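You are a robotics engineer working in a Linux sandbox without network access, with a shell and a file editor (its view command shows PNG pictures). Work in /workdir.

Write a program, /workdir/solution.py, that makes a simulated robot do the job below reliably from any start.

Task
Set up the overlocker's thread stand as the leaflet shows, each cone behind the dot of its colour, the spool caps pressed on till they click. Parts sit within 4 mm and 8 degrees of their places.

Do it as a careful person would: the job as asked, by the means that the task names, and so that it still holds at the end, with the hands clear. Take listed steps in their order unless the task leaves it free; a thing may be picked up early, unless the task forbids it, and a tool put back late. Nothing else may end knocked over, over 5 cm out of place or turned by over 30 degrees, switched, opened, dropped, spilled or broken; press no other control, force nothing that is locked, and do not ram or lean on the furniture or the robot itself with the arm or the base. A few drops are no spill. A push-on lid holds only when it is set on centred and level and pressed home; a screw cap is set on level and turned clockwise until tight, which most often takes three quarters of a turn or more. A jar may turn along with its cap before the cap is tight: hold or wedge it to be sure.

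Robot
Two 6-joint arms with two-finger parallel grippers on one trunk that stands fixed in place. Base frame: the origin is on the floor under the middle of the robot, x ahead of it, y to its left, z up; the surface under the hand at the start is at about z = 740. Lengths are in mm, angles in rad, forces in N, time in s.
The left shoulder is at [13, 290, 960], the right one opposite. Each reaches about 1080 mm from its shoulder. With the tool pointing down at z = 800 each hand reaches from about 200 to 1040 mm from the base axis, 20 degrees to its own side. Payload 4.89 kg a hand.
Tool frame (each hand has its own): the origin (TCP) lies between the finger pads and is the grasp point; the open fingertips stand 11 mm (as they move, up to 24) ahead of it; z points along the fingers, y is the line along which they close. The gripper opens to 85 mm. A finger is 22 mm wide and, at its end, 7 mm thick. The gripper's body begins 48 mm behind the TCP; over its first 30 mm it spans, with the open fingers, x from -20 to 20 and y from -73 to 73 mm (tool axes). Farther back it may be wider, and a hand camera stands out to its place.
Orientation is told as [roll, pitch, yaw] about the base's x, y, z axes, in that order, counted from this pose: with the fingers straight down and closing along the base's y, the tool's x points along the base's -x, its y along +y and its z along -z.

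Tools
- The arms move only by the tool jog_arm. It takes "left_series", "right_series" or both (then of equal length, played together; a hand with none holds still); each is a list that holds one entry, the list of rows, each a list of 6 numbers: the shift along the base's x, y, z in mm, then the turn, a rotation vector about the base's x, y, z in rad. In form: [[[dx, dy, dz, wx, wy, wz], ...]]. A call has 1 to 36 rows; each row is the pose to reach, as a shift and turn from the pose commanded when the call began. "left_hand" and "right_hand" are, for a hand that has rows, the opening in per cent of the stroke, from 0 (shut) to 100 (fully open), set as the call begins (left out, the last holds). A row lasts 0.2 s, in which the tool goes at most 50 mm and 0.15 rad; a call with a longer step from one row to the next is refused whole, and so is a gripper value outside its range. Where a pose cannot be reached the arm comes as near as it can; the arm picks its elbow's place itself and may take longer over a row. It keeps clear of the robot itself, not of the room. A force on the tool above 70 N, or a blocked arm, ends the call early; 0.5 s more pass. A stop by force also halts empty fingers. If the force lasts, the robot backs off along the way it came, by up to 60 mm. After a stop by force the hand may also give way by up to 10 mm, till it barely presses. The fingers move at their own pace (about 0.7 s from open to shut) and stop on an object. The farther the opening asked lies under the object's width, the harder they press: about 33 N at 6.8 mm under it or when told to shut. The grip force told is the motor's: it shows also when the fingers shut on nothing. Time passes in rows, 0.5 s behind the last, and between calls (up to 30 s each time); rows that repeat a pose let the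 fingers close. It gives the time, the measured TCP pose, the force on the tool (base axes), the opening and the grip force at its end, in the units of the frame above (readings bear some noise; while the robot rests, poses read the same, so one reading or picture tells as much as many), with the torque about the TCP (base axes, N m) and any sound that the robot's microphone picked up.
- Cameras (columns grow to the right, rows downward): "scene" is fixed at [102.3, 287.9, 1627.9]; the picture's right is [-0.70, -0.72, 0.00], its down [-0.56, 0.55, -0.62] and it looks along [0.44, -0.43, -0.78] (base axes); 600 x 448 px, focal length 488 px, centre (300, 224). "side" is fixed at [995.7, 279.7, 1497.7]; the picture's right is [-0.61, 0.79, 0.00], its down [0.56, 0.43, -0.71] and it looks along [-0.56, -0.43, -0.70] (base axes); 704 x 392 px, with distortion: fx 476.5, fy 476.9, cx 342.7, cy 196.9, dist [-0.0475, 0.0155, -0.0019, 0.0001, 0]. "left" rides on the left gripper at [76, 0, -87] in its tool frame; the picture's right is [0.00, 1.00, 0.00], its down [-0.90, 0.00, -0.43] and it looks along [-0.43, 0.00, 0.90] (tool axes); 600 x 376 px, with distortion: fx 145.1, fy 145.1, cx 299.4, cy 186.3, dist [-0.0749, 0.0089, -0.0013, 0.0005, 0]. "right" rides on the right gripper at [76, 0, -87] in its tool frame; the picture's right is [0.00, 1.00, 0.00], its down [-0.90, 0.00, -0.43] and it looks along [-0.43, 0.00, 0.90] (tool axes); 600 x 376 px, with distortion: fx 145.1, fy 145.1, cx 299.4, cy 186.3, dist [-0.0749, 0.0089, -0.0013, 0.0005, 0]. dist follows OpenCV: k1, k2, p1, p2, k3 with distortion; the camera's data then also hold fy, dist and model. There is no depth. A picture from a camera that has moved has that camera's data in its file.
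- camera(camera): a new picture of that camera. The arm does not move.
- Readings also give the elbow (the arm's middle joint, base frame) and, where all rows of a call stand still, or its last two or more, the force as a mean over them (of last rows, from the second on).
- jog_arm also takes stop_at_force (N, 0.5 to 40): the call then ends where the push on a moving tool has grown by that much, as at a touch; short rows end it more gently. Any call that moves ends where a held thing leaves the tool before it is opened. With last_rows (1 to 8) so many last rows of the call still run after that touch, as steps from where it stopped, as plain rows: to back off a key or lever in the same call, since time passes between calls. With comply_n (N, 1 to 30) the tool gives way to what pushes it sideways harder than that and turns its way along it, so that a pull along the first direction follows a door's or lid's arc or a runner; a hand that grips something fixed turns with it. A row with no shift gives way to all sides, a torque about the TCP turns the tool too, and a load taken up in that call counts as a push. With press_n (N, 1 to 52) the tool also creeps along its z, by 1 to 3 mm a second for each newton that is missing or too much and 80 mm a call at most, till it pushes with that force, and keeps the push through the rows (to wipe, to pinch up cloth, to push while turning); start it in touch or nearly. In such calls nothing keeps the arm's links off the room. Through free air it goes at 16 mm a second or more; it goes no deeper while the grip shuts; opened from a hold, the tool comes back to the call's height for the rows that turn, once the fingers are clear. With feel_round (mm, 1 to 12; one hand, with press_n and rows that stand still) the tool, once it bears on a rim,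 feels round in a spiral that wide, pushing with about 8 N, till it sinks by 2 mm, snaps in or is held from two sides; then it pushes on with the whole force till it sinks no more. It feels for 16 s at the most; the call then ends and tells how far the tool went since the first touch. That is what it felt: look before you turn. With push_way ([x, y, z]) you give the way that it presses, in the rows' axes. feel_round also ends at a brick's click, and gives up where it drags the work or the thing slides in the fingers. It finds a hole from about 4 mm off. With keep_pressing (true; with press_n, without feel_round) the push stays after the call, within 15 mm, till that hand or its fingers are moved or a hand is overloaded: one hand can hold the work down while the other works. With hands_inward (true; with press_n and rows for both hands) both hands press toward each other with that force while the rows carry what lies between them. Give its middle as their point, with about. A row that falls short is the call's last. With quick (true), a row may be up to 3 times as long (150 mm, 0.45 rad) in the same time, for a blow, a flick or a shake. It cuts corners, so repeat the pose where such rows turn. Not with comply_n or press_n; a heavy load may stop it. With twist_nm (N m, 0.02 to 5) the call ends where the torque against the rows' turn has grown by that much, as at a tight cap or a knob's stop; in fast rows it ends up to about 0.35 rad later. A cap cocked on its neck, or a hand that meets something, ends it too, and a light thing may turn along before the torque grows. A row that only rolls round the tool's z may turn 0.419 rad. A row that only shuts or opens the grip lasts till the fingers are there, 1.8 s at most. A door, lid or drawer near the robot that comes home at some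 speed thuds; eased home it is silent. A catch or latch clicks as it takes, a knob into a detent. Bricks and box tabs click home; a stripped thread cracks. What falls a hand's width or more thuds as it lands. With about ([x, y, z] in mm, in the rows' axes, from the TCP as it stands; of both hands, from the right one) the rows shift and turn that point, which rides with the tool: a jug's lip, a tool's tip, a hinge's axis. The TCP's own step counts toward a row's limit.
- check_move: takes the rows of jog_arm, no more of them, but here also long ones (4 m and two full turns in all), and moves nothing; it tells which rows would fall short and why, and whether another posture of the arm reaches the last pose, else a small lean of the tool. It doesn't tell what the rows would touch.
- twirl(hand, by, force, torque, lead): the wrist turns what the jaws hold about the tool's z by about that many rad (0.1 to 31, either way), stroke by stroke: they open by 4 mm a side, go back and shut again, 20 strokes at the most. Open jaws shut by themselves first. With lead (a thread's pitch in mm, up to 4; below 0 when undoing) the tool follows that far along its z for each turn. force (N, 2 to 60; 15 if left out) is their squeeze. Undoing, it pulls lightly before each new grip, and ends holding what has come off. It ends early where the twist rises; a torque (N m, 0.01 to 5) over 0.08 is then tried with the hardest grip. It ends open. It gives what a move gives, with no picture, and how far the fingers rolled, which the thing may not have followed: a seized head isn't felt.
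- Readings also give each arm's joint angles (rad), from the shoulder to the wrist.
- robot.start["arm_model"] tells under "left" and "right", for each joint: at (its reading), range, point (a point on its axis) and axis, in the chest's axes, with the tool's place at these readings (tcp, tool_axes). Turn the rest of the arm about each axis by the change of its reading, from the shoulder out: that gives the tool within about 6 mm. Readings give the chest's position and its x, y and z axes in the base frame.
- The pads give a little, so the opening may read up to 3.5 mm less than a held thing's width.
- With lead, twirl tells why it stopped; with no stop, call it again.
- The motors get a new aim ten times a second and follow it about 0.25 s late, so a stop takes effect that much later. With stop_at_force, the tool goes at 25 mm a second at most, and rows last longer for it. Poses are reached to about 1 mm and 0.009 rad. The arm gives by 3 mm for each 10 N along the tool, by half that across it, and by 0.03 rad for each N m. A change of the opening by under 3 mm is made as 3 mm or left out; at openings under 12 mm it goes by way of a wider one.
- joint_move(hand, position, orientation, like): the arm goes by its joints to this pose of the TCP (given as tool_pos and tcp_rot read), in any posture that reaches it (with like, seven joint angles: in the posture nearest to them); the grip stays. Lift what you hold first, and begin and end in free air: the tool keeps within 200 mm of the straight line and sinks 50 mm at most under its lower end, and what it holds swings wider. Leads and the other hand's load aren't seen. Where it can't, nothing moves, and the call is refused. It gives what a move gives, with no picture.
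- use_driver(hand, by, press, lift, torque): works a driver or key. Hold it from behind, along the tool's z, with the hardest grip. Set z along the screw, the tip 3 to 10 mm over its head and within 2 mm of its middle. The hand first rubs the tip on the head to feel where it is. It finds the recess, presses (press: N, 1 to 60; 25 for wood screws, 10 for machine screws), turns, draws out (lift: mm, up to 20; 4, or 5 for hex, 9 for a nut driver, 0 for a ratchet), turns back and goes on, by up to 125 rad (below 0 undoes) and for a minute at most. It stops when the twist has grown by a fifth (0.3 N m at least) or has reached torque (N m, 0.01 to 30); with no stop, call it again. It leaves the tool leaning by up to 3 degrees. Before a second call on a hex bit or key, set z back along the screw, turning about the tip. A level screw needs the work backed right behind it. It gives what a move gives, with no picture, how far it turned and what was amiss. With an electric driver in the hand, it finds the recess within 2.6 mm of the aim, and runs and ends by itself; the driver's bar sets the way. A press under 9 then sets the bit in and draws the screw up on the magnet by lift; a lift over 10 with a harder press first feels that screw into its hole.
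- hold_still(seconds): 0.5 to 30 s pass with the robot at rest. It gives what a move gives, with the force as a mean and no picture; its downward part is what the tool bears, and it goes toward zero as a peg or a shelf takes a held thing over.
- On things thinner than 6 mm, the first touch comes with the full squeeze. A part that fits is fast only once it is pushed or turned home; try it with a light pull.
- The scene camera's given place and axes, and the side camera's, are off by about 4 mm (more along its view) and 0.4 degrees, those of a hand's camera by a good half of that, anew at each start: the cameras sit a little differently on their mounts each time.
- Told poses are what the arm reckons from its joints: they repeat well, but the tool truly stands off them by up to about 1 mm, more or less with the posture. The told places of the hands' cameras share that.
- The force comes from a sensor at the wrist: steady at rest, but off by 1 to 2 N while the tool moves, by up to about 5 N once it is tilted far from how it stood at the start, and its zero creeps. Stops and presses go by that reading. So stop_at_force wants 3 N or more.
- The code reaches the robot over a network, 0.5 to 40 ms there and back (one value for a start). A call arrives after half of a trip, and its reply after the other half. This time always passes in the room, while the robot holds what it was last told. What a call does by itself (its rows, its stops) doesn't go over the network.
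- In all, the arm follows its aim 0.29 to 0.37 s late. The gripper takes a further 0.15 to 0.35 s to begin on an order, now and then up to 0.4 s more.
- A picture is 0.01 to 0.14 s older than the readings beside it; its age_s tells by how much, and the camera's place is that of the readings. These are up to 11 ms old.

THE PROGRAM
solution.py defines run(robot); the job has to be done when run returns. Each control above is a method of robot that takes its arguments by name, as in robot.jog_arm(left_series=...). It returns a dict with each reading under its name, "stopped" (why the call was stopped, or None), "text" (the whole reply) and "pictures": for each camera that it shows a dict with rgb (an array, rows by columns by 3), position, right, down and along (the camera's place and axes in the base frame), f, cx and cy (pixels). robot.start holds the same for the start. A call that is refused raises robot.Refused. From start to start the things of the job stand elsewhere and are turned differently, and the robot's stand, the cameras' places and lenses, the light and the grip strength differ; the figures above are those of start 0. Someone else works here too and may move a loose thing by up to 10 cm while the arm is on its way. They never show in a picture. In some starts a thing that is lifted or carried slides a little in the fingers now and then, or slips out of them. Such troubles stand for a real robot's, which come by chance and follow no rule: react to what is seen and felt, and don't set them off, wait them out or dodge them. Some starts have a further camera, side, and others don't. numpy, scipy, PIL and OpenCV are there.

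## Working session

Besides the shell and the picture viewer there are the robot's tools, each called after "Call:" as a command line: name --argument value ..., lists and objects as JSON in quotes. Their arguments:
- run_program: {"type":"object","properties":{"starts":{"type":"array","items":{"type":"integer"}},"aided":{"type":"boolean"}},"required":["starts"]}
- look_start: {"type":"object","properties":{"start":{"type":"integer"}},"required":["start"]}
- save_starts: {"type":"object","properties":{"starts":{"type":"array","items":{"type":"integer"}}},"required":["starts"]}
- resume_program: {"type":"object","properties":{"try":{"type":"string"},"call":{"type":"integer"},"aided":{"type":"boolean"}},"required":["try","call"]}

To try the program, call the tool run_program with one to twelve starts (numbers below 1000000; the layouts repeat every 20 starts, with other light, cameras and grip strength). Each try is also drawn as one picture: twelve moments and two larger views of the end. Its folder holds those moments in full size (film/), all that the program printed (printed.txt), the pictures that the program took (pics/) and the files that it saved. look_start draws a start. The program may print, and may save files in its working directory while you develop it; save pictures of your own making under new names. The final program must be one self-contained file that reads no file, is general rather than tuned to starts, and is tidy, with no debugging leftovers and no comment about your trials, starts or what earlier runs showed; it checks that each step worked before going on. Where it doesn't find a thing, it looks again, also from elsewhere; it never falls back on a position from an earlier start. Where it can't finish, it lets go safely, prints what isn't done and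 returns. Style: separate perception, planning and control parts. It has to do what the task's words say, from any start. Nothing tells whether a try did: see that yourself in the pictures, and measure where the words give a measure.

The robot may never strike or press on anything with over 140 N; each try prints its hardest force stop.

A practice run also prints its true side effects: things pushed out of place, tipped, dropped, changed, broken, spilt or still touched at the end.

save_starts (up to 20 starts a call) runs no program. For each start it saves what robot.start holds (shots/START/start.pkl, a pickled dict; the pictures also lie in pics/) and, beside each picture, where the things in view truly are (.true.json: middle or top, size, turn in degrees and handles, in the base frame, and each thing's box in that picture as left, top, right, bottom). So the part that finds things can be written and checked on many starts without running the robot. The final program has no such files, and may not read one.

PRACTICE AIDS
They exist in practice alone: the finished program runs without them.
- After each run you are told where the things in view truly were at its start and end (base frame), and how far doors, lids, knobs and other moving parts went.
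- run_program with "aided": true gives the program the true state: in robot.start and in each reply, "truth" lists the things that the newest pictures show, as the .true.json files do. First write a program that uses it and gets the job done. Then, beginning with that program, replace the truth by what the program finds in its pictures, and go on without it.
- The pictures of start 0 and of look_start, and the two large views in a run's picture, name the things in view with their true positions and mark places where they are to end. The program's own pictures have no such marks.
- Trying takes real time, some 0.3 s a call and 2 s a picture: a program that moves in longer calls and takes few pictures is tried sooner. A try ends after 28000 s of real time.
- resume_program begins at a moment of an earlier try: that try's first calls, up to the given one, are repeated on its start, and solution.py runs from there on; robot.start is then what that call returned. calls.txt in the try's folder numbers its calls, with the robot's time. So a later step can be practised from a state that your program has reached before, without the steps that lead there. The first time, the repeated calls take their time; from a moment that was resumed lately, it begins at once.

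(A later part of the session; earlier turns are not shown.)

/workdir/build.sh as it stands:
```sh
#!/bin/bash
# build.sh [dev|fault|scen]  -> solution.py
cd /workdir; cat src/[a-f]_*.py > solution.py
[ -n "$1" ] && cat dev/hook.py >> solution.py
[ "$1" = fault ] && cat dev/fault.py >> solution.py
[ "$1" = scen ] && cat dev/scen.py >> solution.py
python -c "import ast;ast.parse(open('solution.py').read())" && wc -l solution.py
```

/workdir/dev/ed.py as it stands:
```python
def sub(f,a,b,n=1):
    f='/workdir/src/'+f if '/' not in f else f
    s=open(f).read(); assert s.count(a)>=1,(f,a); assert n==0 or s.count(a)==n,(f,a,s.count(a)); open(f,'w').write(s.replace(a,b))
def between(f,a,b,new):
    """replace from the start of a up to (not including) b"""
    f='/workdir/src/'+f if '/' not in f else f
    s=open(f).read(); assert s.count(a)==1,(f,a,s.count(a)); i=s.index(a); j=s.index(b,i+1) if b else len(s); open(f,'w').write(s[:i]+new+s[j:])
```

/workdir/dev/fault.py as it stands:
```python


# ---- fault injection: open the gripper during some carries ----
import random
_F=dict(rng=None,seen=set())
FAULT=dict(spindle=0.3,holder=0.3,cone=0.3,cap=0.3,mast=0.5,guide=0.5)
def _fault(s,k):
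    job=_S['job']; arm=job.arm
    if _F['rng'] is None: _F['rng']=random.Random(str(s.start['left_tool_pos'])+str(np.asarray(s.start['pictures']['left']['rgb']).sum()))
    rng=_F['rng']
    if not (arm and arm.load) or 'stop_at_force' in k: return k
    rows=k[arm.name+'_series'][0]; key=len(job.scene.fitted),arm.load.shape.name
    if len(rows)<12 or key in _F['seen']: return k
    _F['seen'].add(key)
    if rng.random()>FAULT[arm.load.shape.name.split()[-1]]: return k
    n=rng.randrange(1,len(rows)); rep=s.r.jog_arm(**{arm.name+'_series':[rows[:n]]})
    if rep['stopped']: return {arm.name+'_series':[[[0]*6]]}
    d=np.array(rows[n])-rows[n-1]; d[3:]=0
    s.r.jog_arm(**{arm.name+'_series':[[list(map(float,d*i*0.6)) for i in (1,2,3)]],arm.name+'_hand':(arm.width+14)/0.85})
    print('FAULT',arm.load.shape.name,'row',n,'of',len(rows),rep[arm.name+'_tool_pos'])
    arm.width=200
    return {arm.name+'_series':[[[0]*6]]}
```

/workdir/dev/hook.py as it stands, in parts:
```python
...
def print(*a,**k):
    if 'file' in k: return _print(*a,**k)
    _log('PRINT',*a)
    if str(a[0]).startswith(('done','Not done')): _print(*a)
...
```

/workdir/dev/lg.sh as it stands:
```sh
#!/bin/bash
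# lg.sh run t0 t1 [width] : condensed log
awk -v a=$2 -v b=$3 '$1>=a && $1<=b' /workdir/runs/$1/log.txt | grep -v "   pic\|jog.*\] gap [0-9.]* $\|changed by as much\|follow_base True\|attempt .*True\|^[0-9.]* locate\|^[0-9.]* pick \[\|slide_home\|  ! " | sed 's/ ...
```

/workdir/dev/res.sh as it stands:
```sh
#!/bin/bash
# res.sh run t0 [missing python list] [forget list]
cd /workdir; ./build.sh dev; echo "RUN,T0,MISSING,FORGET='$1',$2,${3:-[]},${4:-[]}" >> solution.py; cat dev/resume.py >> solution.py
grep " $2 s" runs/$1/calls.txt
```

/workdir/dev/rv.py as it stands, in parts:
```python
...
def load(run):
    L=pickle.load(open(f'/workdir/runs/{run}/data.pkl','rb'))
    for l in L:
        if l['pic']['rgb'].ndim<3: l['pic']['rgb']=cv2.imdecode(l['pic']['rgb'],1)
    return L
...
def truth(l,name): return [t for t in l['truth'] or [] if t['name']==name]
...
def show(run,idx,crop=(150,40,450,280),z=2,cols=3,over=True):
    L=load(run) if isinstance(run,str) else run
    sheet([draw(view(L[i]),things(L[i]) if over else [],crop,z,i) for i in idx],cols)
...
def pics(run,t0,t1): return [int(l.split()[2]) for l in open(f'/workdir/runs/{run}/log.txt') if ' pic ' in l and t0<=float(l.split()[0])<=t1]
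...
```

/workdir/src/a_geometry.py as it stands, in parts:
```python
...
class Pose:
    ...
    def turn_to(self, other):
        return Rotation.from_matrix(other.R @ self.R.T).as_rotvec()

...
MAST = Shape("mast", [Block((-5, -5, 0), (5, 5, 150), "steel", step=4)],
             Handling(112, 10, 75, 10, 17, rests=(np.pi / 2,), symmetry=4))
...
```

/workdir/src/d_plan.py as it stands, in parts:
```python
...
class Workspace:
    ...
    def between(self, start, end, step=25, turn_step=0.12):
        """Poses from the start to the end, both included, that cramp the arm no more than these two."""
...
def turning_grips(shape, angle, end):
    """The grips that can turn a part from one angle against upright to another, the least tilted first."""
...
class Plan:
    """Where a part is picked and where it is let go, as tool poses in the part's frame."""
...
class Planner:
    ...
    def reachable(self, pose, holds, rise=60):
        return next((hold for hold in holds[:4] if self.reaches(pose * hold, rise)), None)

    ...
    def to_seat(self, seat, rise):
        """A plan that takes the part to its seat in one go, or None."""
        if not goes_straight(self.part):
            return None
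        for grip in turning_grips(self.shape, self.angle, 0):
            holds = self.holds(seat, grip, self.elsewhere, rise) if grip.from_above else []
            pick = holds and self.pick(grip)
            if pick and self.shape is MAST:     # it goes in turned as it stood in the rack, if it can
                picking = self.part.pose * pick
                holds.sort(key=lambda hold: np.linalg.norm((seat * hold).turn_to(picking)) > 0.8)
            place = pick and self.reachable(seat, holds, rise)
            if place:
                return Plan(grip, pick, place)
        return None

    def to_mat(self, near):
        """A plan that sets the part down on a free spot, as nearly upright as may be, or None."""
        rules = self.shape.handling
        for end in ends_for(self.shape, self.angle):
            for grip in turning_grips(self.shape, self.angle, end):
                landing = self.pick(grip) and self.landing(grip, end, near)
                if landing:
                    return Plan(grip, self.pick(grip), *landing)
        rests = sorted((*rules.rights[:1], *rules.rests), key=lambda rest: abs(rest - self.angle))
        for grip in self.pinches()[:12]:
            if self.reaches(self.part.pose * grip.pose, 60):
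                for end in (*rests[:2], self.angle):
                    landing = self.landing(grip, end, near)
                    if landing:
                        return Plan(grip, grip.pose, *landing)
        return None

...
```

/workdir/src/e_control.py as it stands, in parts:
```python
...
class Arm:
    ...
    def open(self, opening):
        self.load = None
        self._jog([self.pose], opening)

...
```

```bash
cd /workdir; n=$(grep -n "locate \[mast" runs/034_start519/log.txt | head -1 | cut -d: -f1); sed -n "$n,+32p" runs/034_start519/log.txt | cut -c1-220; grep -n "locate \[spindle" runs/034_start519/log.txt | head -2; n=$(grep -n "locate \[spindle" runs/034_start519/log.txt | head -1 | cut -d: -f1); sed -n "$n,+22p" runs/034_start519/log.txt | cut -c1-160
```

```text
749.6 locate [mast] -> mast@[845.  144.4 823.4] ax[  0   0 100] s0.56 (err [-0.  -0.6 -0.6] tilt 0) cpu0.0
755.3    jog r 25 [549.9, -471.7, 1049.9] [-0.002, -0.007, 0.003] F [0.7, 0.7, -0.8] gap 41.6 
761.1    jog l 22 [876.1, 162.5, 961.3] [-0.005, 0.002, 0.522] F [-0.4, -0.3, 0.0] gap 26.8 
761.1    pic 117
761.1 measure [mast@[847.2 145.7 823.6] ax[  0   0 100] s0.51 (err [ 2.2  0.7 -0.4] tilt 0), [View], 4] -> True cpu0.3
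761.1    check left hand would fall short: row 5, 6, 7, 8, 9 (row 5: joint 6 at its end (1 is at the shoulder); short by 5.0 mm and 0.471 rad; another posture of the arm reaches the last pose)
761.1 to_seat  -> Plan lean -0.20 above True w 10 give 3.5 spot None cpu0.0
766.8    jog l 22 [847.1, 143.8, 941.9] [0.009, 0.194, -1.543] F [0.1, 0.4, 0.4] gap 26.8 
766.8    pic 118
766.8 measure [mast@[846.8 145.5 823.7] ax[  0   0 100] s0.55 (err [ 1.8  0.5 -0.3] tilt 0), [View, View], 1.50] -> True cpu0.5
770.5    jog l 12 [847.1, 143.2, 886.2] [0.007, 0.196, -1.543] F [-0.4, 0.4, 0.4] gap 26.8 
770.5    pic 119
770.5 measure [mast@[846.8 145.5 823.7] ax[  0   0 100] s0.58 (err [ 1.8  0.5 -0.3] tilt 0), [View, View, View], 1.50] -> True cpu0.8
772.7    jog l 1 [846.9, 143.1, 886.3] [0.005, 0.194, -1.545] F [-1.1, 0.1, 0.7] gap 10.1 
774.2    jog l 4 [846.6, 143.5, 917.2] [0.007, 0.193, -1.543] F [0.0, 0.3, -0.6] gap 10.1 
774.2 pick [mast@[846.8 145.5 823.7] ax[  0   0 100] s0.58 (err [  0.8   0.5 -31.3] tilt 0), Plan lean -0.20 above True w 10 give 3.5 spot None, View] -> None cpu1.5
782.2    jog l 36 [833.3, -15.0, 929.0] [-0.061, 0.135, 1.166] F [-0.1, -0.6, -0.4] gap 10.1 
784.6    jog l 8 [830.4, -37.3, 930.6] [-0.002, 0.201, 1.565] F [0.3, -0.9, -0.8] gap 10.1 
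784.6    pic 120
784.6 measure_load [View, mast@[830.5 -39.9 868.1] ax[  0   1 100] s0.00 (err [ 0.5 -0.9  0.1] tilt 0)] -> mast@[830.7 -39.9 867.7] ax[  0   0 100] s0.61 (err [ 0.7 -0.9 -0.3] tilt 0) cpu0.0
784.6 follow_base True base@[796.2 -41.2 761. ] ax[  0   0 100] s0.84 (err [ 1.2 -1.2 -0. ] tilt 0)
786.2    jog l 4 [832.0, -39.1, 920.6] [-0.007, 0.194, 1.572] F [0.5, -1.1, -0.7] gap 10.1 
787.8    jog l 4 [831.8, -38.0, 920.9] [0.0, 0.201, 1.574] F [0.9, -1.1, -0.3] gap 10.1 
790.0    jog l 8 [831.8, -38.2, 892.2] [0.0, 0.201, 1.574] F [0.1, -1.4, 0.8] gap 10.1 ["stopped in row 8 (left hand): the force on the tool changed by as much as was asked; the commanded pose now lies on the row's line,
790.0 slide_home [mast at +0 mm along the base, 755.05] -> True cpu0.0
790.0   short -0.7 mast@[832.  -40.8 829.3] ax[  0   0 100] s0.00 (err [ 1.  -0.8 -0.7] tilt 0)
791.3    jog l 1 [831.8, -38.2, 892.2] [0.0, 0.201, 1.574] F [0.1, -1.1, 0.5] gap 26.8 
792.6    jog l 3 [831.8, -38.2, 950.1] [0.0, 0.201, 1.574] F [0.2, -1.2, -0.8] gap 26.8 
792.6    pic 121
792.6 check_seated [mast at +0 mm along the base] -> True cpu0.1
792.6 attempt [mast at +0 mm along the base] -> True cpu2.4
792.6 locate [thread guide] -> thread guide@[670.4 -40.2 758.9] ax[  0   0 100] s0.62 (err [ 0.4 -0.2 -0.1] tilt 0) cpu0.0
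792.6    check left hand would fall short: row 5, 6, 7, 8, 9 (row 5: joint 6 at its end (1 is at the shoulder); short by 17.0 mm and 2.182 rad; another posture of the arm reaches the last pose)
66:97.7 locate [spindle] -> spindle@[844.9 323.5 796.1] ax[  0   0 100] s0.50 (err [-0.1 -1.5 -0.9] tilt 0) cpu0.0
95:158.8 locate [spindle] -> spindle@[844.5 279.2 796.1] ax[  0   0 100] s0.48 (err [-0.5 -0.8 -0.9] tilt 0) cpu0.0
97.7 locate [spindle] -> spindle@[844.9 323.5 796.1] ax[  0   0 100] s0.50 (err [-0.1 -1.5 -0.9] tilt 0) cpu0.0
132.5    jog l 24 [844.8, 247.3, 906.8] [-0.005, 0.0, -1.567] F [0.1, 0.1, 0.4] gap 27.2 
132.5    pic 18
132.5 measure [spindle@[846.4 324.8 796.8] ax[  0   0 100] s0.91 (err [ 1.4 -0.2 -0.2] tilt 0), [View], 4] -> True cpu0.0
132.5 to_seat  -> Plan lean -0.20 above True w 10 give 3.5 spot None cpu0.1
135.3    jog l 9 [846.7, 322.7, 887.9] [0.006, 0.192, -1.568] F [-0.1, -0.3, 0.1] gap 27.2 
135.3    pic 19
135.3 measure [spindle@[846.4 324.8 796.8] ax[  0   0 100] s0.91 (err [ 1.4 -0.2 -0.2] tilt 0), [View, View], 1.50] -> True cpu0.0
138.5    jog l 12 [846.5, 322.7, 831.2] [0.006, 0.192, -1.568] F [0.0, 0.3, 0.5] gap 27.2 
138.5    pic 20
138.5 measure [spindle@[846.4 324.8 796.8] ax[  0   0 100] s0.91 (err [ 1.4 -0.2 -0.2] tilt 0), [View, View, View], 1.50] -> True cpu0.0
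139.9    jog l 1 [846.4, 322.7, 831.2] [0.006, 0.192, -1.568] F [-0.1, 0.3, 0.7] gap 10.1 
141.5    jog l 4 [846.4, 322.4, 862.5] [0.006, 0.192, -1.568] F [-0.7, 0.4, -0.1] gap 10.1 
141.5 pick [spindle@[846.4 324.8 796.8] ax[  0   0 100] s0.91 (err [  0.4  -0.2 -31.2] tilt 0), Plan lean -0.20 above True w 10 give 3.5 spot None, View] -> Non
149.2    jog l 35 [786.3, -137.0, 875.6] [0.002, 0.2, -2.879] F [0.0, -0.2, 0.1] gap 10.1 
149.2    pic 21
149.2 measure_load [View, spindle@[ 788.6 -136.4  841.2] ax[ -1   0 100] s0.00 (err [ 0.6 -0.4  0.2] tilt 0)] -> spindle@[ 788.8 -136.4  839.9] ax[ -1   0 100] 
149.2 follow_base True base@[796.4 -41.1 761.2] ax[  0   0 100] s0.89 (err [ 1.4 -1.1  0.2] tilt 0)
150.9    jog l 4 [785.7, -137.5, 867.3] [0.0, 0.189, -2.88] F [0.1, -0.7, 0.4] gap 10.1 
152.4    jog l 4 [786.8, -137.3, 867.1] [0.004, 0.201, -2.88] F [0.5, -0.9, 0.4] gap 10.1 
153.9    jog l 4 [785.8, -137.9, 867.1] [0.0, 0.19, -2.88] F [0.1, -0.6, 0.4] gap 10.1 
156.2    jog l 8 [786.0, -137.7, 837.3] [-0.002, 0.19, -2.88] F [0.2, -0.2, 1.9] gap 10.1 ["stopped in row 8 (left hand): the force on the tool changed by as mu
156.2 slide_home [spindle at -96 mm along the base, 755.34] -> True cpu0.0
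```

```bash
cd /workdir && cat > /tmp/e.py <<'E'
exec(open('dev/ed.py').read())
between('d_plan.py','''        for grip in turning_grips(self.shape, self.angle, 0):
            holds = self.holds(seat''','    def to_mat(','''        grips = [grip for grip in turning_grips(self.shape, self.angle, 0) if grip.from_above]
        unturned = grips[:5] if self.shape is MAST else []  # it goes in as it stood in the rack, if it can
        for grip, leeway in (*zip(unturned, itertools.repeat(0.8)), *zip(grips, itertools.repeat(np.inf))):
            holds = self.holds(seat, grip, self.elsewhere, rise)
            pick = holds and self.pick(grip)
            if pick:
                picking = self.part.pose * pick
                holds = [hold for hold in holds if np.linalg.norm(picking.turn_to(seat * hold)) < leeway]
                if place := self.reachable(seat, holds, rise):
                    return Plan(grip, pick, place)
        return None

''')
E
python /tmp/e.py; grep -n " pic " runs/034_start519/log.txt | sed -n 116,118p; dev/res.sh 034_start519 749.6
```

```text
578:730.4    pic 115
584:737.7    pic 116
599:761.1    pic 117
2322 solution.py
436 749.6 s jog_arm
```

```bash
cd /workdir && dev/res.sh 034_start519 761.1
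```

```text
2322 solution.py
439 761.1 s jog_arm
440 761.1 s camera
```

Call:
resume_program --try "034_start519" --call 440 --aided true

```text
start 519: the program ran to its end; ended at 825 s after 39 calls; force stops 0; side effects: none; picture: runs/035_start519/film.png
truly, at the start (base frame, mm): thread stand base middle [795.0, -40.0, 761.0], turned -90.0 degrees; spindle middle [845.0, 325.0, 797.0], turned -90.0 degrees; cone holder middle [804.0, -386.0, 762.0], turned -74.0 degrees; overlocker cone middle [645.0, 170.0, 782.0], turned -90.0 degrees; spindle middle [845.0, 280.0, 797.0], turned -90.0 degrees; cone holder middle [591.0, -383.0, 762.0], turned -167.0 degrees; overlocker cone middle [719.0, 245.0, 782.0], turned -22.0 degrees; spindle middle [845.0, 235.0, 797.0], turned -90.0 degrees; cone holder middle [574.0, -312.0, 759.0], turned -44.0 degrees; overlocker cone middle [745.0, 160.0, 782.0], turned -90.0 degrees; spindle middle [845.0, 190.0, 797.0], turned -90.0 degrees; cone holder middle [692.0, -341.0, 762.0], turned -164.0 degrees; overlocker cone middle [642.0, 274.0, 782.0], turned 173.0 degrees; square mast middle [845.0, 145.0, 824.0], turned -90.0 degrees; thread guide middle [651.0, -40.0, 759.0], turned -90.0 degrees; spool cap middle [800.0, -240.0, 760.0], turned -90.0 degrees
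truly, at the end (base frame, mm): thread stand base middle [795.0, -40.0, 761.0], turned -90.0 degrees; spindle middle [788.0, -136.0, 803.0], turned -166.0 degrees; cone holder middle [787.0, -8.0, 786.0], turned -43.0 degrees; overlocker cone middle [788.0, 56.0, 810.0], turned -90.0 degrees; spindle middle [787.0, -72.0, 803.0], turned -91.0 degrees; cone holder middle [788.0, 56.0, 786.0], turned -129.0 degrees; overlocker cone middle [788.0, -8.0, 810.0], turned -22.0 degrees; spindle middle [787.0, -8.0, 803.0], turned -90.0 degrees; cone holder middle [788.0, -137.0, 786.0], turned 78.0 degrees; overlocker cone middle [788.0, -72.0, 810.0], turned -90.0 degrees; spindle middle [787.0, 56.0, 803.0], turned -90.0 degrees; cone holder middle [788.0, -72.0, 786.0], turned -129.0 degrees; overlocker cone middle [788.0, -137.0, 810.0], turned 83.0 degrees; square mast middle [831.0, -40.0, 830.0], turned -90.0 degrees; thread guide middle [811.0, -41.0, 899.0], turned -90.0 degrees; spool cap middle [787.0, -136.0, 848.0], turned -75.0 degrees
done 18/18 clock 825 cpu 4 calls 39 pics 10 taps {}
```

```bash
cd /workdir && sed -i 's/^FAULT=.*/FAULT=dict(spindle=0.2,holder=0.25,cone=0.45,cap=0.2,mast=0.3,guide=0.4)/' dev/fault.py && ./build.sh fault
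```

```text
2344 solution.py
```

Call:
run_program --starts '[420,422,423,424,425,426,427,437,438,439]' --aided true

```text
start 420: the program ran to its end; ended at 1014 s after 627 calls; force stops 0; side effects: none; picture: runs/036_start420/film.png
truly, at the start (base frame, mm): thread stand base middle [545.0, -140.0, 761.0], turned -90.0 degrees; spindle middle [595.0, 225.0, 797.0], turned -90.0 degrees; cone holder middle [338.0, -417.0, 762.0], turned -74.0 degrees; overlocker cone middle [395.0, 70.0, 782.0], turned -90.0 degrees; spindle middle [595.0, 180.0, 797.0], turned -90.0 degrees; cone holder middle [450.0, -508.0, 762.0], turned 163.0 degrees; overlocker cone middle [485.0, 150.0, 782.0], turned -90.0 degrees; spindle middle [595.0, 135.0, 797.0], turned -90.0 degrees; cone holder middle [636.0, -490.0, 762.0], turned -180.0 degrees; overlocker cone middle [495.0, 60.0, 782.0], turned -90.0 degrees; spindle middle [595.0, 90.0, 797.0], turned -90.0 degrees; cone holder middle [442.0, -374.0, 762.0], turned -170.0 degrees; overlocker cone middle [395.0, 160.0, 782.0], turned -90.0 degrees; square mast middle [595.0, 45.0, 824.0], turned -90.0 degrees; thread guide middle [401.0, -140.0, 759.0], turned -90.0 degrees; spool cap middle [550.0, -340.0, 760.0], turned -90.0 degrees
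truly, at the end (base frame, mm): thread stand base middle [545.0, -140.0, 761.0], turned -90.0 degrees; spindle middle [537.0, -236.0, 803.0], turned -88.0 degrees; cone holder middle [537.0, -172.0, 786.0], turned -35.0 degrees; overlocker cone middle [538.0, -43.0, 810.0], turned -90.0 degrees; spindle middle [537.0, -172.0, 803.0], turned -90.0 degrees; cone holder middle [538.0, -44.0, 786.0], turned 177.0 degrees; overlocker cone middle [538.0, -107.0, 810.0], turned -90.0 degrees; spindle middle [537.0, -108.0, 803.0], turned -166.0 degrees; cone holder middle [537.0, -108.0, 786.0], turned -117.0 degrees; overlocker cone middle [537.0, -172.0, 810.0], turned -61.0 degrees; spindle middle [537.0, -44.0, 803.0], turned -90.0 degrees; cone holder middle [538.0, -236.0, 786.0], turned -145.0 degrees; overlocker cone middle [538.0, -236.0, 810.0], turned -120.0 degrees; square mast middle [581.0, -140.0, 830.0], turned -90.0 degrees; thread guide middle [562.0, -140.0, 899.0], turned -90.0 degrees; spool cap middle [537.0, -236.0, 848.0], turned -90.0 degrees
done 18/18 clock 1014 cpu 129 calls 615 pics 164 taps {}

start 422: the program ran to its end; ended at 917 s after 582 calls; force stops 0; side effects: none; picture: runs/036_start422/film.png
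truly, at the start (base frame, mm): thread stand base middle [434.0, -166.0, 761.0], turned -76.0 degrees; spindle middle [495.0, 225.0, 797.0], turned -90.0 degrees; cone holder middle [378.0, -396.0, 762.0], turned -72.0 degrees; overlocker cone middle [295.0, 70.0, 782.0], turned -90.0 degrees; spindle middle [495.0, 180.0, 797.0], turned -90.0 degrees; cone holder middle [260.0, -448.0, 762.0], turned -46.0 degrees; overlocker cone middle [376.0, 159.0, 782.0], turned -172.0 degrees; spindle middle [495.0, 135.0, 797.0], turned -90.0 degrees; cone holder middle [340.0, -497.0, 762.0], turned 18.0 degrees; overlocker cone middle [395.0, 60.0, 782.0], turned -90.0 degrees; spindle middle [495.0, 90.0, 797.0], turned -90.0 degrees; cone holder middle [502.0, -518.0, 762.0], turned -97.0 degrees; overlocker cone middle [295.0, 160.0, 782.0], turned -90.0 degrees; square mast middle [495.0, 45.0, 824.0], turned -90.0 degrees; thread guide middle [301.0, -140.0, 759.0], turned -90.0 degrees; spool cap middle [440.0, -353.0, 760.0], turned 87.0 degrees
truly, at the end (base frame, mm): thread stand base middle [434.0, -166.0, 761.0], turned -76.0 degrees; spindle middle [449.0, -261.0, 803.0], turned -83.0 degrees; cone holder middle [449.0, -261.0, 786.0], turned -57.0 degrees; overlocker cone middle [403.0, -74.0, 810.0], turned -92.0 degrees; spindle middle [434.0, -199.0, 803.0], turned -84.0 degrees; cone holder middle [434.0, -199.0, 786.0], turned 19.0 degrees; overlocker cone middle [419.0, -136.0, 810.0], turned -173.0 degrees; spindle middle [419.0, -137.0, 803.0], turned -90.0 degrees; cone holder middle [419.0, -137.0, 786.0], turned 33.0 degrees; overlocker cone middle [434.0, -199.0, 810.0], turned -94.0 degrees; spindle middle [403.0, -75.0, 803.0], turned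 -89.0 degrees; cone holder middle [404.0, -74.0, 786.0], turned -98.0 degrees; overlocker cone middle [449.0, -261.0, 810.0], turned -94.0 degrees; square mast middle [469.0, -157.0, 830.0], turned -76.0 degrees; thread guide middle [450.0, -162.0, 899.0], turned -77.0 degrees; spool cap middle [449.0, -261.0, 848.0], turned 88.0 degrees
done 18/18 clock 917 cpu 125 calls 572 pics 150 taps {}

start 423: the program ran to its end; ended at 760 s after 475 calls; force stops 0; side effects: none; picture: runs/036_start423/film.png
truly, at the start (base frame, mm): thread stand base middle [495.0, -40.0, 761.0], turned -90.0 degrees; spindle middle [545.0, 325.0, 797.0], turned -90.0 degrees; cone holder middle [290.0, -307.0, 762.0], turned -179.0 degrees; overlocker cone middle [345.0, 170.0, 782.0], turned -90.0 degrees; spindle middle [545.0, 280.0, 797.0], turned -90.0 degrees; cone holder middle [549.0, -389.0, 762.0], turned -147.0 degrees; overlocker cone middle [470.0, 249.0, 782.0], turned -5.0 degrees; spindle middle [545.0, 235.0, 797.0], turned -90.0 degrees; cone holder middle [368.0, -247.0, 762.0], turned -12.0 degrees; overlocker cone middle [445.0, 160.0, 782.0], turned -90.0 degrees; spindle middle [545.0, 190.0, 797.0], turned -90.0 degrees; cone holder middle [396.0, -399.0, 762.0], turned -123.0 degrees; overlocker cone middle [330.0, 243.0, 782.0], turned 19.0 degrees; square mast middle [545.0, 145.0, 824.0], turned -90.0 degrees; thread guide middle [364.0, 19.0, 759.0], turned -90.0 degrees; spool cap middle [500.0, -240.0, 760.0], turned -90.0 degrees
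truly, at the end (base frame, mm): thread stand base middle [495.0, -40.0, 761.0], turned -90.0 degrees; spindle middle [487.0, -136.0, 803.0], turned -91.0 degrees; cone holder middle [487.0, -72.0, 786.0], turned -164.0 degrees; overlocker cone middle [488.0, 57.0, 810.0], turned -89.0 degrees; spindle middle [487.0, -72.0, 803.0], turned -89.0 degrees; cone holder middle [487.0, -8.0, 786.0], turned -118.0 degrees; overlocker cone middle [487.0, -7.0, 810.0], turned -6.0 degrees; spindle middle [487.0, -8.0, 803.0], turned -90.0 degrees; cone holder middle [488.0, -136.0, 786.0], turned 6.0 degrees; overlocker cone middle [488.0, -72.0, 810.0], turned -90.0 degrees; spindle middle [487.0, 56.0, 803.0], turned -90.0 degrees; cone holder middle [487.0, 57.0, 786.0], turned -92.0 degrees; overlocker cone middle [487.0, -135.0, 810.0], turned 16.0 degrees; square mast middle [531.0, -39.0, 830.0], turned -90.0 degrees; thread guide middle [512.0, -40.0, 899.0], turned -90.0 degrees; spool cap middle [487.0, -136.0, 848.0], turned -60.0 degrees
done 18/18 clock 760 cpu 79 calls 471 pics 120 taps {}

start 424: the program ran to its end; ended at 1430 s after 902 calls; force stops 0; side effects: none; picture: runs/036_start424/film.png
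truly, at the start (base frame, mm): thread stand base middle [495.0, -40.0, 761.0], turned -90.0 degrees; spindle middle [545.0, 325.0, 797.0], turned -90.0 degrees; cone holder middle [279.0, -253.0, 761.0], turned -57.0 degrees; overlocker cone middle [345.0, 170.0, 782.0], turned -90.0 degrees; spindle middle [545.0, 280.0, 797.0], turned -90.0 degrees; cone holder middle [376.0, -328.0, 762.0], turned -38.0 degrees; overlocker cone middle [464.0, 250.0, 782.0], turned 115.0 degrees; spindle middle [545.0, 235.0, 797.0], turned -90.0 degrees; cone holder middle [377.0, -254.0, 762.0], turned 159.0 degrees; overlocker cone middle [445.0, 160.0, 782.0], turned -90.0 degrees; spindle middle [545.0, 190.0, 797.0], turned -90.0 degrees; cone holder middle [485.0, -380.0, 762.0], turned -125.0 degrees; overlocker cone middle [330.0, 252.0, 782.0], turned -169.0 degrees; square mast middle [545.0, 145.0, 824.0], turned -90.0 degrees; thread guide middle [383.0, -33.0, 759.0], turned -98.0 degrees; spool cap middle [500.0, -240.0, 760.0], turned -90.0 degrees
truly, at the end (base frame, mm): thread stand base middle [495.0, -40.0, 761.0], turned -90.0 degrees; spindle middle [487.0, -136.0, 803.0], turned -90.0 degrees; overlocker cone middle [487.0, 57.0, 810.0], turned -90.0 degrees; spindle middle [487.0, -72.0, 803.0], turned -91.0 degrees; cone holder middle [487.0, 56.0, 786.0], turned -23.0 degrees; overlocker cone middle [488.0, -7.0, 810.0], turned 114.0 degrees; spindle middle [487.0, -8.0, 803.0], turned -89.0 degrees; cone holder middle [487.0, -72.0, 786.0], turned -88.0 degrees; overlocker cone middle [487.0, -72.0, 810.0], turned -13.0 degrees; spindle middle [487.0, 56.0, 803.0], turned -90.0 degrees; cone holder middle [487.0, -136.0, 786.0], turned -118.0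 degrees; overlocker cone middle [487.0, -136.0, 810.0], turned -162.0 degrees; square mast middle [531.0, -40.0, 830.0], turned -90.0 degrees; thread guide middle [512.0, -40.0, 899.0], turned -90.0 degrees; spool cap middle [487.0, -136.0, 848.0], turned -75.0 degrees; spool cap middle [487.0, -8.0, 848.0], turned 100.0 degrees
done 18/18 clock 1430 cpu 208 calls 885 pics 234 taps {}

start 425: the program ran to its end; ended at 1542 s after 873 calls; force stops 0; side effects: none; picture: runs/036_start425/film.png
truly, at the start (base frame, mm): thread stand base middle [545.0, -40.0, 761.0], turned -90.0 degrees; spindle middle [595.0, 325.0, 797.0], turned -90.0 degrees; cone holder middle [327.0, -301.0, 760.0], turned 73.0 degrees; overlocker cone middle [395.0, 170.0, 782.0], turned -90.0 degrees; spindle middle [595.0, 280.0, 797.0], turned -90.0 degrees; cone holder middle [606.0, -390.0, 762.0], turned 78.0 degrees; overlocker cone middle [482.0, 236.0, 782.0], turned 127.0 degrees; spindle middle [595.0, 235.0, 797.0], turned -90.0 degrees; cone holder middle [369.0, -386.0, 762.0], turned -26.0 degrees; overlocker cone middle [506.0, 145.0, 782.0], turned 43.0 degrees; spindle middle [595.0, 190.0, 797.0], turned -90.0 degrees; cone holder middle [497.0, -361.0, 762.0], turned 121.0 degrees; overlocker cone middle [395.0, 260.0, 782.0], turned -90.0 degrees; square mast middle [595.0, 145.0, 824.0], turned -90.0 degrees; thread guide middle [401.0, -40.0, 759.0], turned -90.0 degrees; spool cap middle [550.0, -240.0, 760.0], turned -90.0 degrees
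truly, at the end (base frame, mm): thread stand base middle [545.0, -40.0, 761.0], turned -90.0 degrees; spindle middle [537.0, -136.0, 803.0], turned -92.0 degrees; cone holder middle [537.0, -72.0, 786.0], turned 143.0 degrees; overlocker cone middle [535.0, 56.0, 810.0], turned -143.0 degrees; spindle middle [537.0, -72.0, 803.0], turned -90.0 degrees; cone holder middle [537.0, -8.0, 786.0], turned 82.0 degrees; overlocker cone middle [536.0, -8.0, 810.0], turned 128.0 degrees; spindle middle [537.0, -8.0, 803.0], turned -11.0 degrees; cone holder middle [536.0, 57.0, 786.0], turned 7.0 degrees; overlocker cone middle [537.0, -72.0, 810.0], turned 14.0 degrees; spindle middle [536.0, 56.0, 803.0], turned -91.0 degrees; cone holder middle [537.0, -136.0, 786.0], turned 119.0 degrees; overlocker cone middle [536.0, -136.0, 810.0], turned -90.0 degrees; square mast middle [583.0, -40.0, 830.0], turned -90.0 degrees; thread guide middle [584.0, -42.0, 783.0], turned -90.0 degrees; spool cap middle [537.0, -136.0, 848.0], turned -83.0 degrees
Not done: thread guide at +0 mm along the base
done 17/18 clock 1542 cpu 291 calls 863 pics 230 taps {}

start 426: the program ran to its end; ended at 1366 s after 772 calls; force stops 0; side effects: none; picture: runs/036_start426/film.png
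truly, at the start (base frame, mm): thread stand base middle [745.0, 10.0, 761.0], turned -90.0 degrees; spindle middle [795.0, 375.0, 797.0], turned -90.0 degrees; cone holder middle [626.0, -205.0, 762.0], turned 141.0 degrees; overlocker cone middle [595.0, 220.0, 782.0], turned -90.0 degrees; spindle middle [795.0, 330.0, 797.0], turned -90.0 degrees; cone holder middle [606.0, -333.0, 762.0], turned -158.0 degrees; overlocker cone middle [705.0, 290.0, 782.0], turned 46.0 degrees; spindle middle [795.0, 285.0, 797.0], turned -90.0 degrees; cone holder middle [759.0, -356.0, 762.0], turned 139.0 degrees; overlocker cone middle [695.0, 210.0, 782.0], turned -90.0 degrees; spindle middle [795.0, 240.0, 797.0], turned -90.0 degrees; cone holder middle [524.0, -265.0, 759.0], turned 61.0 degrees; overlocker cone middle [595.0, 310.0, 782.0], turned -90.0 degrees; square mast middle [795.0, 195.0, 824.0], turned -90.0 degrees; thread guide middle [601.0, 10.0, 759.0], turned -90.0 degrees; spool cap middle [750.0, -190.0, 760.0], turned -90.0 degrees
truly, at the end (base frame, mm): thread stand base middle [745.0, 10.0, 761.0], turned -90.0 degrees; spindle middle [737.0, -86.0, 803.0], turned -88.0 degrees; overlocker cone middle [737.0, 106.0, 810.0], turned -89.0 degrees; spindle middle [737.0, -22.0, 803.0], turned -90.0 degrees; cone holder middle [737.0, 106.0, 786.0], turned -127.0 degrees; overlocker cone middle [738.0, 42.0, 810.0], turned 44.0 degrees; spindle middle [737.0, 42.0, 803.0], turned -90.0 degrees; overlocker cone middle [668.0, 94.0, 782.0], turned -91.0 degrees; spindle middle [737.0, 106.0, 803.0], turned -91.0 degrees; cone holder middle [737.0, -22.0, 786.0], turned 120.0 degrees; overlocker cone middle [737.0, -86.0, 810.0], turned -91.0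 degrees; square mast middle [781.0, 10.0, 830.0], turned -90.0 degrees; thread guide middle [762.0, 10.0, 899.0], turned -90.0 degrees; spool cap middle [750.0, -190.0, 760.0], turned -90.0 degrees; spool cap middle [737.0, 42.0, 848.0], turned -120.0 degrees; spool cap middle [737.0, -86.0, 848.0], turned -120.0 degrees
Not done: red cone at -32 mm along the base
Not done: spool cap at -32 mm along the base
done 16/18 clock 1366 cpu 308 calls 762 pics 211 taps {}

start 427: the program ran to its end; ended at 1565 s after 888 calls; force stops 0; side effects: none; picture: runs/036_start427/film.png
truly, at the start (base frame, mm): thread stand base middle [645.0, 10.0, 761.0], turned -90.0 degrees; spindle middle [695.0, 375.0, 797.0], turned -90.0 degrees; cone holder middle [558.0, -246.0, 762.0], turned 10.0 degrees; overlocker cone middle [495.0, 220.0, 782.0], turned -90.0 degrees; spindle middle [695.0, 330.0, 797.0], turned -90.0 degrees; cone holder middle [474.0, -257.0, 762.0], turned 100.0 degrees; overlocker cone middle [585.0, 300.0, 782.0], turned -90.0 degrees; spindle middle [695.0, 285.0, 797.0], turned -90.0 degrees; cone holder middle [738.0, -359.0, 762.0], turned -94.0 degrees; overlocker cone middle [595.0, 210.0, 782.0], turned -90.0 degrees; spindle middle [695.0, 240.0, 797.0], turned -90.0 degrees; cone holder middle [546.0, -367.0, 762.0], turned 169.0 degrees; overlocker cone middle [498.0, 324.0, 782.0], turned 8.0 degrees; square mast middle [695.0, 195.0, 824.0], turned -90.0 degrees; thread guide middle [501.0, 10.0, 759.0], turned -90.0 degrees; spool cap middle [650.0, -190.0, 760.0], turned -90.0 degrees
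truly, at the end (base frame, mm): thread stand base middle [645.0, 10.0, 761.0], turned -90.0 degrees; spindle middle [636.0, -86.0, 803.0], turned -92.0 degrees; cone holder middle [636.0, -86.0, 786.0], turned 28.0 degrees; overlocker cone middle [635.0, 106.0, 810.0], turned -90.0 degrees; spindle middle [636.0, -22.0, 803.0], turned -89.0 degrees; cone holder middle [636.0, -22.0, 786.0], turned 87.0 degrees; overlocker cone middle [635.0, 43.0, 810.0], turned -90.0 degrees; spindle middle [636.0, 42.0, 803.0], turned -101.0 degrees; cone holder middle [636.0, 42.0, 786.0], turned -38.0 degrees; overlocker cone middle [635.0, -22.0, 810.0], turned -90.0 degrees; spindle middle [636.0, 106.0, 803.0], turned -87.0 degrees; cone holder middle [636.0, 106.0, 786.0], turned -177.0 degrees; overlocker cone middle [635.0, -86.0, 810.0], turned 11.0 degrees; square mast middle [684.0, 10.0, 830.0], turned -90.0 degrees; thread guide middle [681.0, 10.0, 779.0], turned -90.0 degrees; spool cap middle [635.0, -86.0, 848.0], turned -60.0 degrees
Not done: thread guide at +0 mm along the base
done 17/18 clock 1565 cpu 307 calls 880 pics 238 taps {}

start 437: the program ran to its end; ended at 1051 s after 620 calls; force stops 0; side effects: none; picture: runs/036_start437/film.png
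truly, at the start (base frame, mm): thread stand base middle [695.0, -40.0, 761.0], turned -90.0 degrees; spindle middle [745.0, 325.0, 797.0], turned -90.0 degrees; cone holder middle [610.0, -321.0, 762.0], turned -146.0 degrees; overlocker cone middle [545.0, 170.0, 782.0], turned -90.0 degrees; spindle middle [745.0, 280.0, 797.0], turned -90.0 degrees; cone holder middle [489.0, -379.0, 762.0], turned -105.0 degrees; overlocker cone middle [635.0, 250.0, 782.0], turned -90.0 degrees; spindle middle [745.0, 235.0, 797.0], turned -90.0 degrees; cone holder middle [475.0, -297.0, 759.0], turned -66.0 degrees; overlocker cone middle [645.0, 160.0, 782.0], turned -90.0 degrees; spindle middle [745.0, 190.0, 797.0], turned -90.0 degrees; cone holder middle [694.0, -410.0, 762.0], turned 40.0 degrees; overlocker cone middle [526.0, 273.0, 782.0], turned 1.0 degrees; square mast middle [745.0, 145.0, 824.0], turned -90.0 degrees; thread guide middle [582.0, -9.0, 759.0], turned -80.0 degrees; spool cap middle [700.0, -240.0, 760.0], turned -90.0 degrees
truly, at the end (base frame, mm): thread stand base middle [695.0, -40.0, 761.0], turned -90.0 degrees; spindle middle [687.0, -136.0, 803.0], turned -90.0 degrees; cone holder middle [687.0, -71.0, 786.0], turned -120.0 degrees; overlocker cone middle [688.0, 57.0, 810.0], turned -90.0 degrees; spindle middle [687.0, -71.0, 803.0], turned -96.0 degrees; cone holder middle [687.0, 57.0, 786.0], turned -83.0 degrees; overlocker cone middle [687.0, -7.0, 810.0], turned -90.0 degrees; spindle middle [687.0, -8.0, 803.0], turned -90.0 degrees; cone holder middle [687.0, -136.0, 786.0], turned 52.0 degrees; overlocker cone middle [687.0, -72.0, 810.0], turned 170.0 degrees; spindle middle [687.0, 56.0, 803.0], turned -92.0 degrees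; cone holder middle [687.0, -8.0, 786.0], turned 70.0 degrees; overlocker cone middle [688.0, -137.0, 810.0], turned 15.0 degrees; square mast middle [731.0, -40.0, 830.0], turned -90.0 degrees; thread guide middle [712.0, -40.0, 899.0], turned -90.0 degrees; spool cap middle [687.0, -136.0, 848.0], turned -89.0 degrees
done 18/18 clock 1051 cpu 118 calls 614 pics 158 taps {'mast': 1}

start 438: the program ran to its end; ended at 766 s after 456 calls; force stops 0; side effects: none; picture: runs/036_start438/film.png
truly, at the start (base frame, mm): thread stand base middle [545.0, -90.0, 761.0], turned -90.0 degrees; spindle middle [595.0, 275.0, 797.0], turned -90.0 degrees; cone holder middle [466.0, -296.0, 762.0], turned 139.0 degrees; overlocker cone middle [409.0, 137.0, 782.0], turned -125.0 degrees; spindle middle [595.0, 230.0, 797.0], turned -90.0 degrees; cone holder middle [471.0, -437.0, 762.0], turned -44.0 degrees; overlocker cone middle [485.0, 200.0, 782.0], turned -90.0 degrees; spindle middle [595.0, 185.0, 797.0], turned -90.0 degrees; cone holder middle [567.0, -442.0, 762.0], turned -74.0 degrees; overlocker cone middle [495.0, 110.0, 782.0], turned -90.0 degrees; spindle middle [595.0, 140.0, 797.0], turned -90.0 degrees; cone holder middle [357.0, -375.0, 762.0], turned 10.0 degrees; overlocker cone middle [406.0, 214.0, 782.0], turned -90.0 degrees; square mast middle [595.0, 95.0, 824.0], turned -90.0 degrees; thread guide middle [443.0, -116.0, 759.0], turned 87.0 degrees; spool cap middle [550.0, -290.0, 760.0], turned -90.0 degrees
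truly, at the end (base frame, mm): thread stand base middle [545.0, -90.0, 761.0], turned -90.0 degrees; spindle middle [537.0, -186.0, 803.0], turned -90.0 degrees; cone holder middle [537.0, -186.0, 786.0], turned 169.0 degrees; overlocker cone middle [537.0, 6.0, 810.0], turned -128.0 degrees; spindle middle [537.0, -122.0, 803.0], turned -89.0 degrees; cone holder middle [537.0, 6.0, 786.0], turned -13.0 degrees; overlocker cone middle [537.0, -57.0, 810.0], turned -90.0 degrees; spindle middle [537.0, -58.0, 803.0], turned -91.0 degrees; cone holder middle [537.0, -58.0, 786.0], turned -44.0 degrees; overlocker cone middle [537.0, -122.0, 810.0], turned -90.0 degrees; spindle middle [537.0, 6.0, 803.0], turned -90.0 degrees; cone holder middle [537.0, -122.0, 786.0], turned 41.0 degrees; overlocker cone middle [537.0, -186.0, 810.0], turned -75.0 degrees; square mast middle [581.0, -89.0, 830.0], turned -90.0 degrees; thread guide middle [561.0, -90.0, 899.0], turned -90.0 degrees; spool cap middle [537.0, -186.0, 848.0], turned -120.0 degrees
done 18/18 clock 766 cpu 89 calls 450 pics 119 taps {}

start 439: the program ran to its end; ended at 1987 s after 1039 calls; force stops 0; side effects: none; picture: runs/036_start439/film.png
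truly, at the start (base frame, mm): thread stand base middle [795.0, -40.0, 761.0], turned -90.0 degrees; spindle middle [845.0, 325.0, 797.0], turned -90.0 degrees; cone holder middle [804.0, -386.0, 762.0], turned -74.0 degrees; overlocker cone middle [645.0, 170.0, 782.0], turned -90.0 degrees; spindle middle [845.0, 280.0, 797.0], turned -90.0 degrees; cone holder middle [591.0, -383.0, 762.0], turned -167.0 degrees; overlocker cone middle [719.0, 245.0, 782.0], turned -22.0 degrees; spindle middle [845.0, 235.0, 797.0], turned -90.0 degrees; cone holder middle [574.0, -312.0, 759.0], turned -44.0 degrees; overlocker cone middle [745.0, 160.0, 782.0], turned -90.0 degrees; spindle middle [845.0, 190.0, 797.0], turned -90.0 degrees; cone holder middle [692.0, -341.0, 762.0], turned -164.0 degrees; overlocker cone middle [642.0, 274.0, 782.0], turned 173.0 degrees; square mast middle [845.0, 145.0, 824.0], turned -90.0 degrees; thread guide middle [651.0, -40.0, 759.0], turned -90.0 degrees; spool cap middle [800.0, -240.0, 760.0], turned -90.0 degrees
truly, at the end (base frame, mm): thread stand base middle [795.0, -40.0, 761.0], turned -90.0 degrees; spindle middle [787.0, -136.0, 803.0], turned -166.0 degrees; cone holder middle [787.0, -8.0, 786.0], turned -58.0 degrees; overlocker cone middle [786.0, 57.0, 810.0], turned -90.0 degrees; spindle middle [787.0, -72.0, 803.0], turned -90.0 degrees; cone holder middle [787.0, 56.0, 786.0], turned -151.0 degrees; overlocker cone middle [786.0, -8.0, 810.0], turned -17.0 degrees; spindle middle [787.0, -8.0, 803.0], turned -90.0 degrees; cone holder middle [786.0, -136.0, 786.0], turned 76.0 degrees; overlocker cone middle [785.0, -72.0, 810.0], turned -89.0 degrees; spindle middle [787.0, 56.0, 803.0], turned -90.0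 degrees; cone holder middle [786.0, -72.0, 786.0], turned -133.0 degrees; overlocker cone middle [785.0, -136.0, 810.0], turned 48.0 degrees; square mast middle [831.0, -40.0, 830.0], turned -90.0 degrees; thread guide middle [833.0, -42.0, 789.0], turned -91.0 degrees; spool cap middle [786.0, -72.0, 848.0], turned -75.0 degrees
Not done: spool cap at -96 mm along the base
Not done: thread guide at +0 mm along the base
done 16/18 clock 1987 cpu 381 calls 1031 pics 279 taps {}
```

```bash
cd /workdir; grep -c "FAULT" runs/036_*/log.txt; grep -H "PRINT\|CRASH" runs/036_*/log.txt | grep -v "done 18\|FAULT\|slipped" | cut -c10-150
```

```text
runs/036_start420/log.txt:6
runs/036_start422/log.txt:5
runs/036_start423/log.txt:2
runs/036_start424/log.txt:8
runs/036_start425/log.txt:5
runs/036_start426/log.txt:5
runs/036_start427/log.txt:4
runs/036_start437/log.txt:3
runs/036_start438/log.txt:3
runs/036_start439/log.txt:4
start420/log.txt:480.4 PRINT cone holder at -96 mm along the base: the cone holder is no longer there
start422/log.txt:495.5 PRINT red cone at -32 mm along the base: the red cone is no longer there
start425/log.txt:1216.0 PRINT thread guide at +0 mm along the base: no thread guide was found
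start425/log.txt:1277.4 PRINT thread guide at +0 mm along the base: no thread guide was found
start425/log.txt:1341.0 PRINT thread guide at +0 mm along the base: no thread guide was found
start425/log.txt:1403.5 PRINT thread guide at +0 mm along the base: no thread guide was found
start425/log.txt:1466.2 PRINT thread guide at +0 mm along the base: no thread guide was found
start425/log.txt:1527.4 PRINT thread guide at +0 mm along the base: no thread guide was found
start425/log.txt:1542.1 PRINT Not done: thread guide at +0 mm along the base
start425/log.txt:1542.1 PRINT done 17/18 clock 1542 cpu 291 calls 863 pics 230 taps {}
start426/log.txt:679.5 PRINT red cone at -32 mm along the base: no red cone was found
start426/log.txt:740.4 PRINT red cone at -32 mm along the base: no red cone was found
start426/log.txt:804.1 PRINT red cone at -32 mm along the base: no red cone was found
start426/log.txt:1103.2 PRINT red cone at -32 mm along the base: no red cone was found
start426/log.txt:1187.2 PRINT red cone at -32 mm along the base: no red cone was found
start426/log.txt:1246.3 PRINT red cone at -32 mm along the base: no red cone was found
start426/log.txt:1365.9 PRINT Not done: red cone at -32 mm along the base
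start426/log.txt:1365.9 PRINT Not done: spool cap at -32 mm along the base
start426/log.txt:1365.9 PRINT done 16/18 clock 1366 cpu 308 calls 762 pics 211 taps {}
start427/log.txt:794.9 PRINT mast at +0 mm along the base: the jaws shut to 0 mm on the mast
start427/log.txt:814.0 PRINT mast at +0 mm along the base: the jaws shut to 0 mm on the mast
start427/log.txt:906.0 PRINT mast at +0 mm along the base: the mast is no longer there
start427/log.txt:1229.0 PRINT thread guide at +0 mm along the base: no thread guide was found
start427/log.txt:1286.1 PRINT thread guide at +0 mm along the base: no thread guide was found
start427/log.txt:1370.5 PRINT thread guide at +0 mm along the base: no thread guide was found
start427/log.txt:1426.5 PRINT thread guide at +0 mm along the base: no thread guide was found
start427/log.txt:1488.8 PRINT thread guide at +0 mm along the base: no thread guide was found
start427/log.txt:1550.6 PRINT thread guide at +0 mm along the base: no thread guide was found
start427/log.txt:1565.3 PRINT Not done: thread guide at +0 mm along the base
start427/log.txt:1565.3 PRINT done 17/18 clock 1565 cpu 307 calls 880 pics 238 taps {}
start439/log.txt:475.2 PRINT blue cone at -96 mm along the base: the blue cone is no longer there
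start439/log.txt:1048.2 PRINT spool cap at -96 mm along the base: no grip suits the spool cap
start439/log.txt:1127.3 PRINT spool cap at -96 mm along the base: no grip suits the spool cap
start439/log.txt:1205.6 PRINT spool cap at -96 mm along the base: no grip suits the spool cap
start439/log.txt:1285.3 PRINT spool cap at -96 mm along the base: no grip suits the spool cap
start439/log.txt:1365.6 PRINT spool cap at -96 mm along the base: no grip suits the spool cap
start439/log.txt:1445.7 PRINT spool cap at -96 mm along the base: no grip suits the spool cap
start439/log.txt:1659.1 PRINT thread guide at +0 mm along the base: no thread guide was found
start439/log.txt:1718.1 PRINT thread guide at +0 mm along the base: no thread guide was found
start439/log.txt:1777.3 PRINT thread guide at +0 mm along the base: no thread guide was found
start439/log.txt:1836.7 PRINT thread guide at +0 mm along the base: no thread guide was found
start439/log.txt:1920.7 PRINT thread guide at +0 mm along the base: no thread guide was found
start439/log.txt:1974.4 PRINT thread guide at +0 mm along the base: no thread guide was found
start439/log.txt:1987.1 PRINT Not done: spool cap at -96 mm along the base
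start439/log.txt:1987.1 PRINT Not done: thread guide at +0 mm along the base
start439/log.txt:1987.1 PRINT done 16/18 clock 1987 cpu 381 calls 1031 pics 279 taps {}
```

```bash
cd /workdir; grep -n "FAULT" runs/036_start426/log.txt; dev/lg.sh 036_start426 520 745 300 | grep -v "pic " | head -30
```

```text
248:307.9 PRINT FAULT cone holder row 20 of 27 [574.2, -293.2, 799.5]
340:419.1 PRINT FAULT blue cone row 3 of 35 [598.2, 303.0, 852.1]
403:500.9 PRINT FAULT red cone row 10 of 24 [625.9, 98.1, 834.5]
624:911.5 PRINT FAULT yellow cone row 19 of 22 [738.1, 106.8, 925.4]
869:1297.3 PRINT FAULT thread guide row 1 of 24 [620.9, 10.5, 814.2]
537.6 find_strays -> [red cone@[658.7 92.5 770.3] ax[100 -6 4] s0.34 (err [-9.3 -1.5 -11.7] tilt 66)]
561.4 find_strays -> [red cone@[665.9 74.5 793.7] ax[-97 -22 -7] s0.28 (err [-2.1 -19.5 11.7] tilt 66)]
588.7 examine -> red cone@[659.5 92.5 770.3] ax[100 -2 -7] s0.17 (err [-8.5 -1.5 -11.7] tilt 66)
606.6 examine -> red cone@[658.7 94.9 769.8] ax[99 14 -7] s0.17 (err [-9.3 0.9 -12.2] tilt 66)
624.2 examine -> red cone@[664.8 73.6 793.8] ax[-100 5 -7] s0.04 (err [-3.2 -20.4 11.8] tilt 66)
637.1 find_strays -> []
656.4 find_strays -> []
679.5 find_strays -> []
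679.5 PRINT red cone at -32: no red cone was found
697.5 find_strays -> []
717.4 find_strays -> []
740.4 find_strays -> []
740.4 PRINT red cone at -32: no red cone was found
```

```bash
cd /workdir && cat > /tmp/g.py <<'E'
exec(open('dev/rv.py').read())
L=load('036_start426'); I=pics('036_start426',505,600); print(I)
show(L,I[:3]+I[-3:],crop=(150,40,450,280),z=2,cols=3,over=False)
for t in truth(L[I[-1]],'overlocker cone'): print(t)
E
python /tmp/g.py
```

```text
[82, 83, 84, 85, 86, 87, 88, 89, 90, 91, 92, 93, 94]
{'name': 'overlocker cone', 'centre': [595.0, 220.0, 782.0], 'size': [45.0, 45.0, 66.0], 'yaw': -90.0, 'tilt': 0, 'foot_top_z': [749.0, 815.0]}
{'name': 'overlocker cone', 'centre': [705.0, 290.0, 782.0], 'size': [45.0, 45.0, 66.0], 'yaw': 45.0, 'tilt': 0, 'foot_top_z': [749.0, 815.0]}
{'name': 'overlocker cone', 'centre': [668.0, 94.0, 782.0], 'size': [45.0, 45.0, 66.0], 'yaw': -91.0, 'tilt': 66, 'foot_top_z': [744.0, 821.0]}
{'name': 'overlocker cone', 'centre': [738.0, -86.0, 810.0], 'size': [45.0, 45.0, 66.0], 'yaw': -90.0, 'tilt': 0, 'foot_top_z': [777.0, 843.0]}
```

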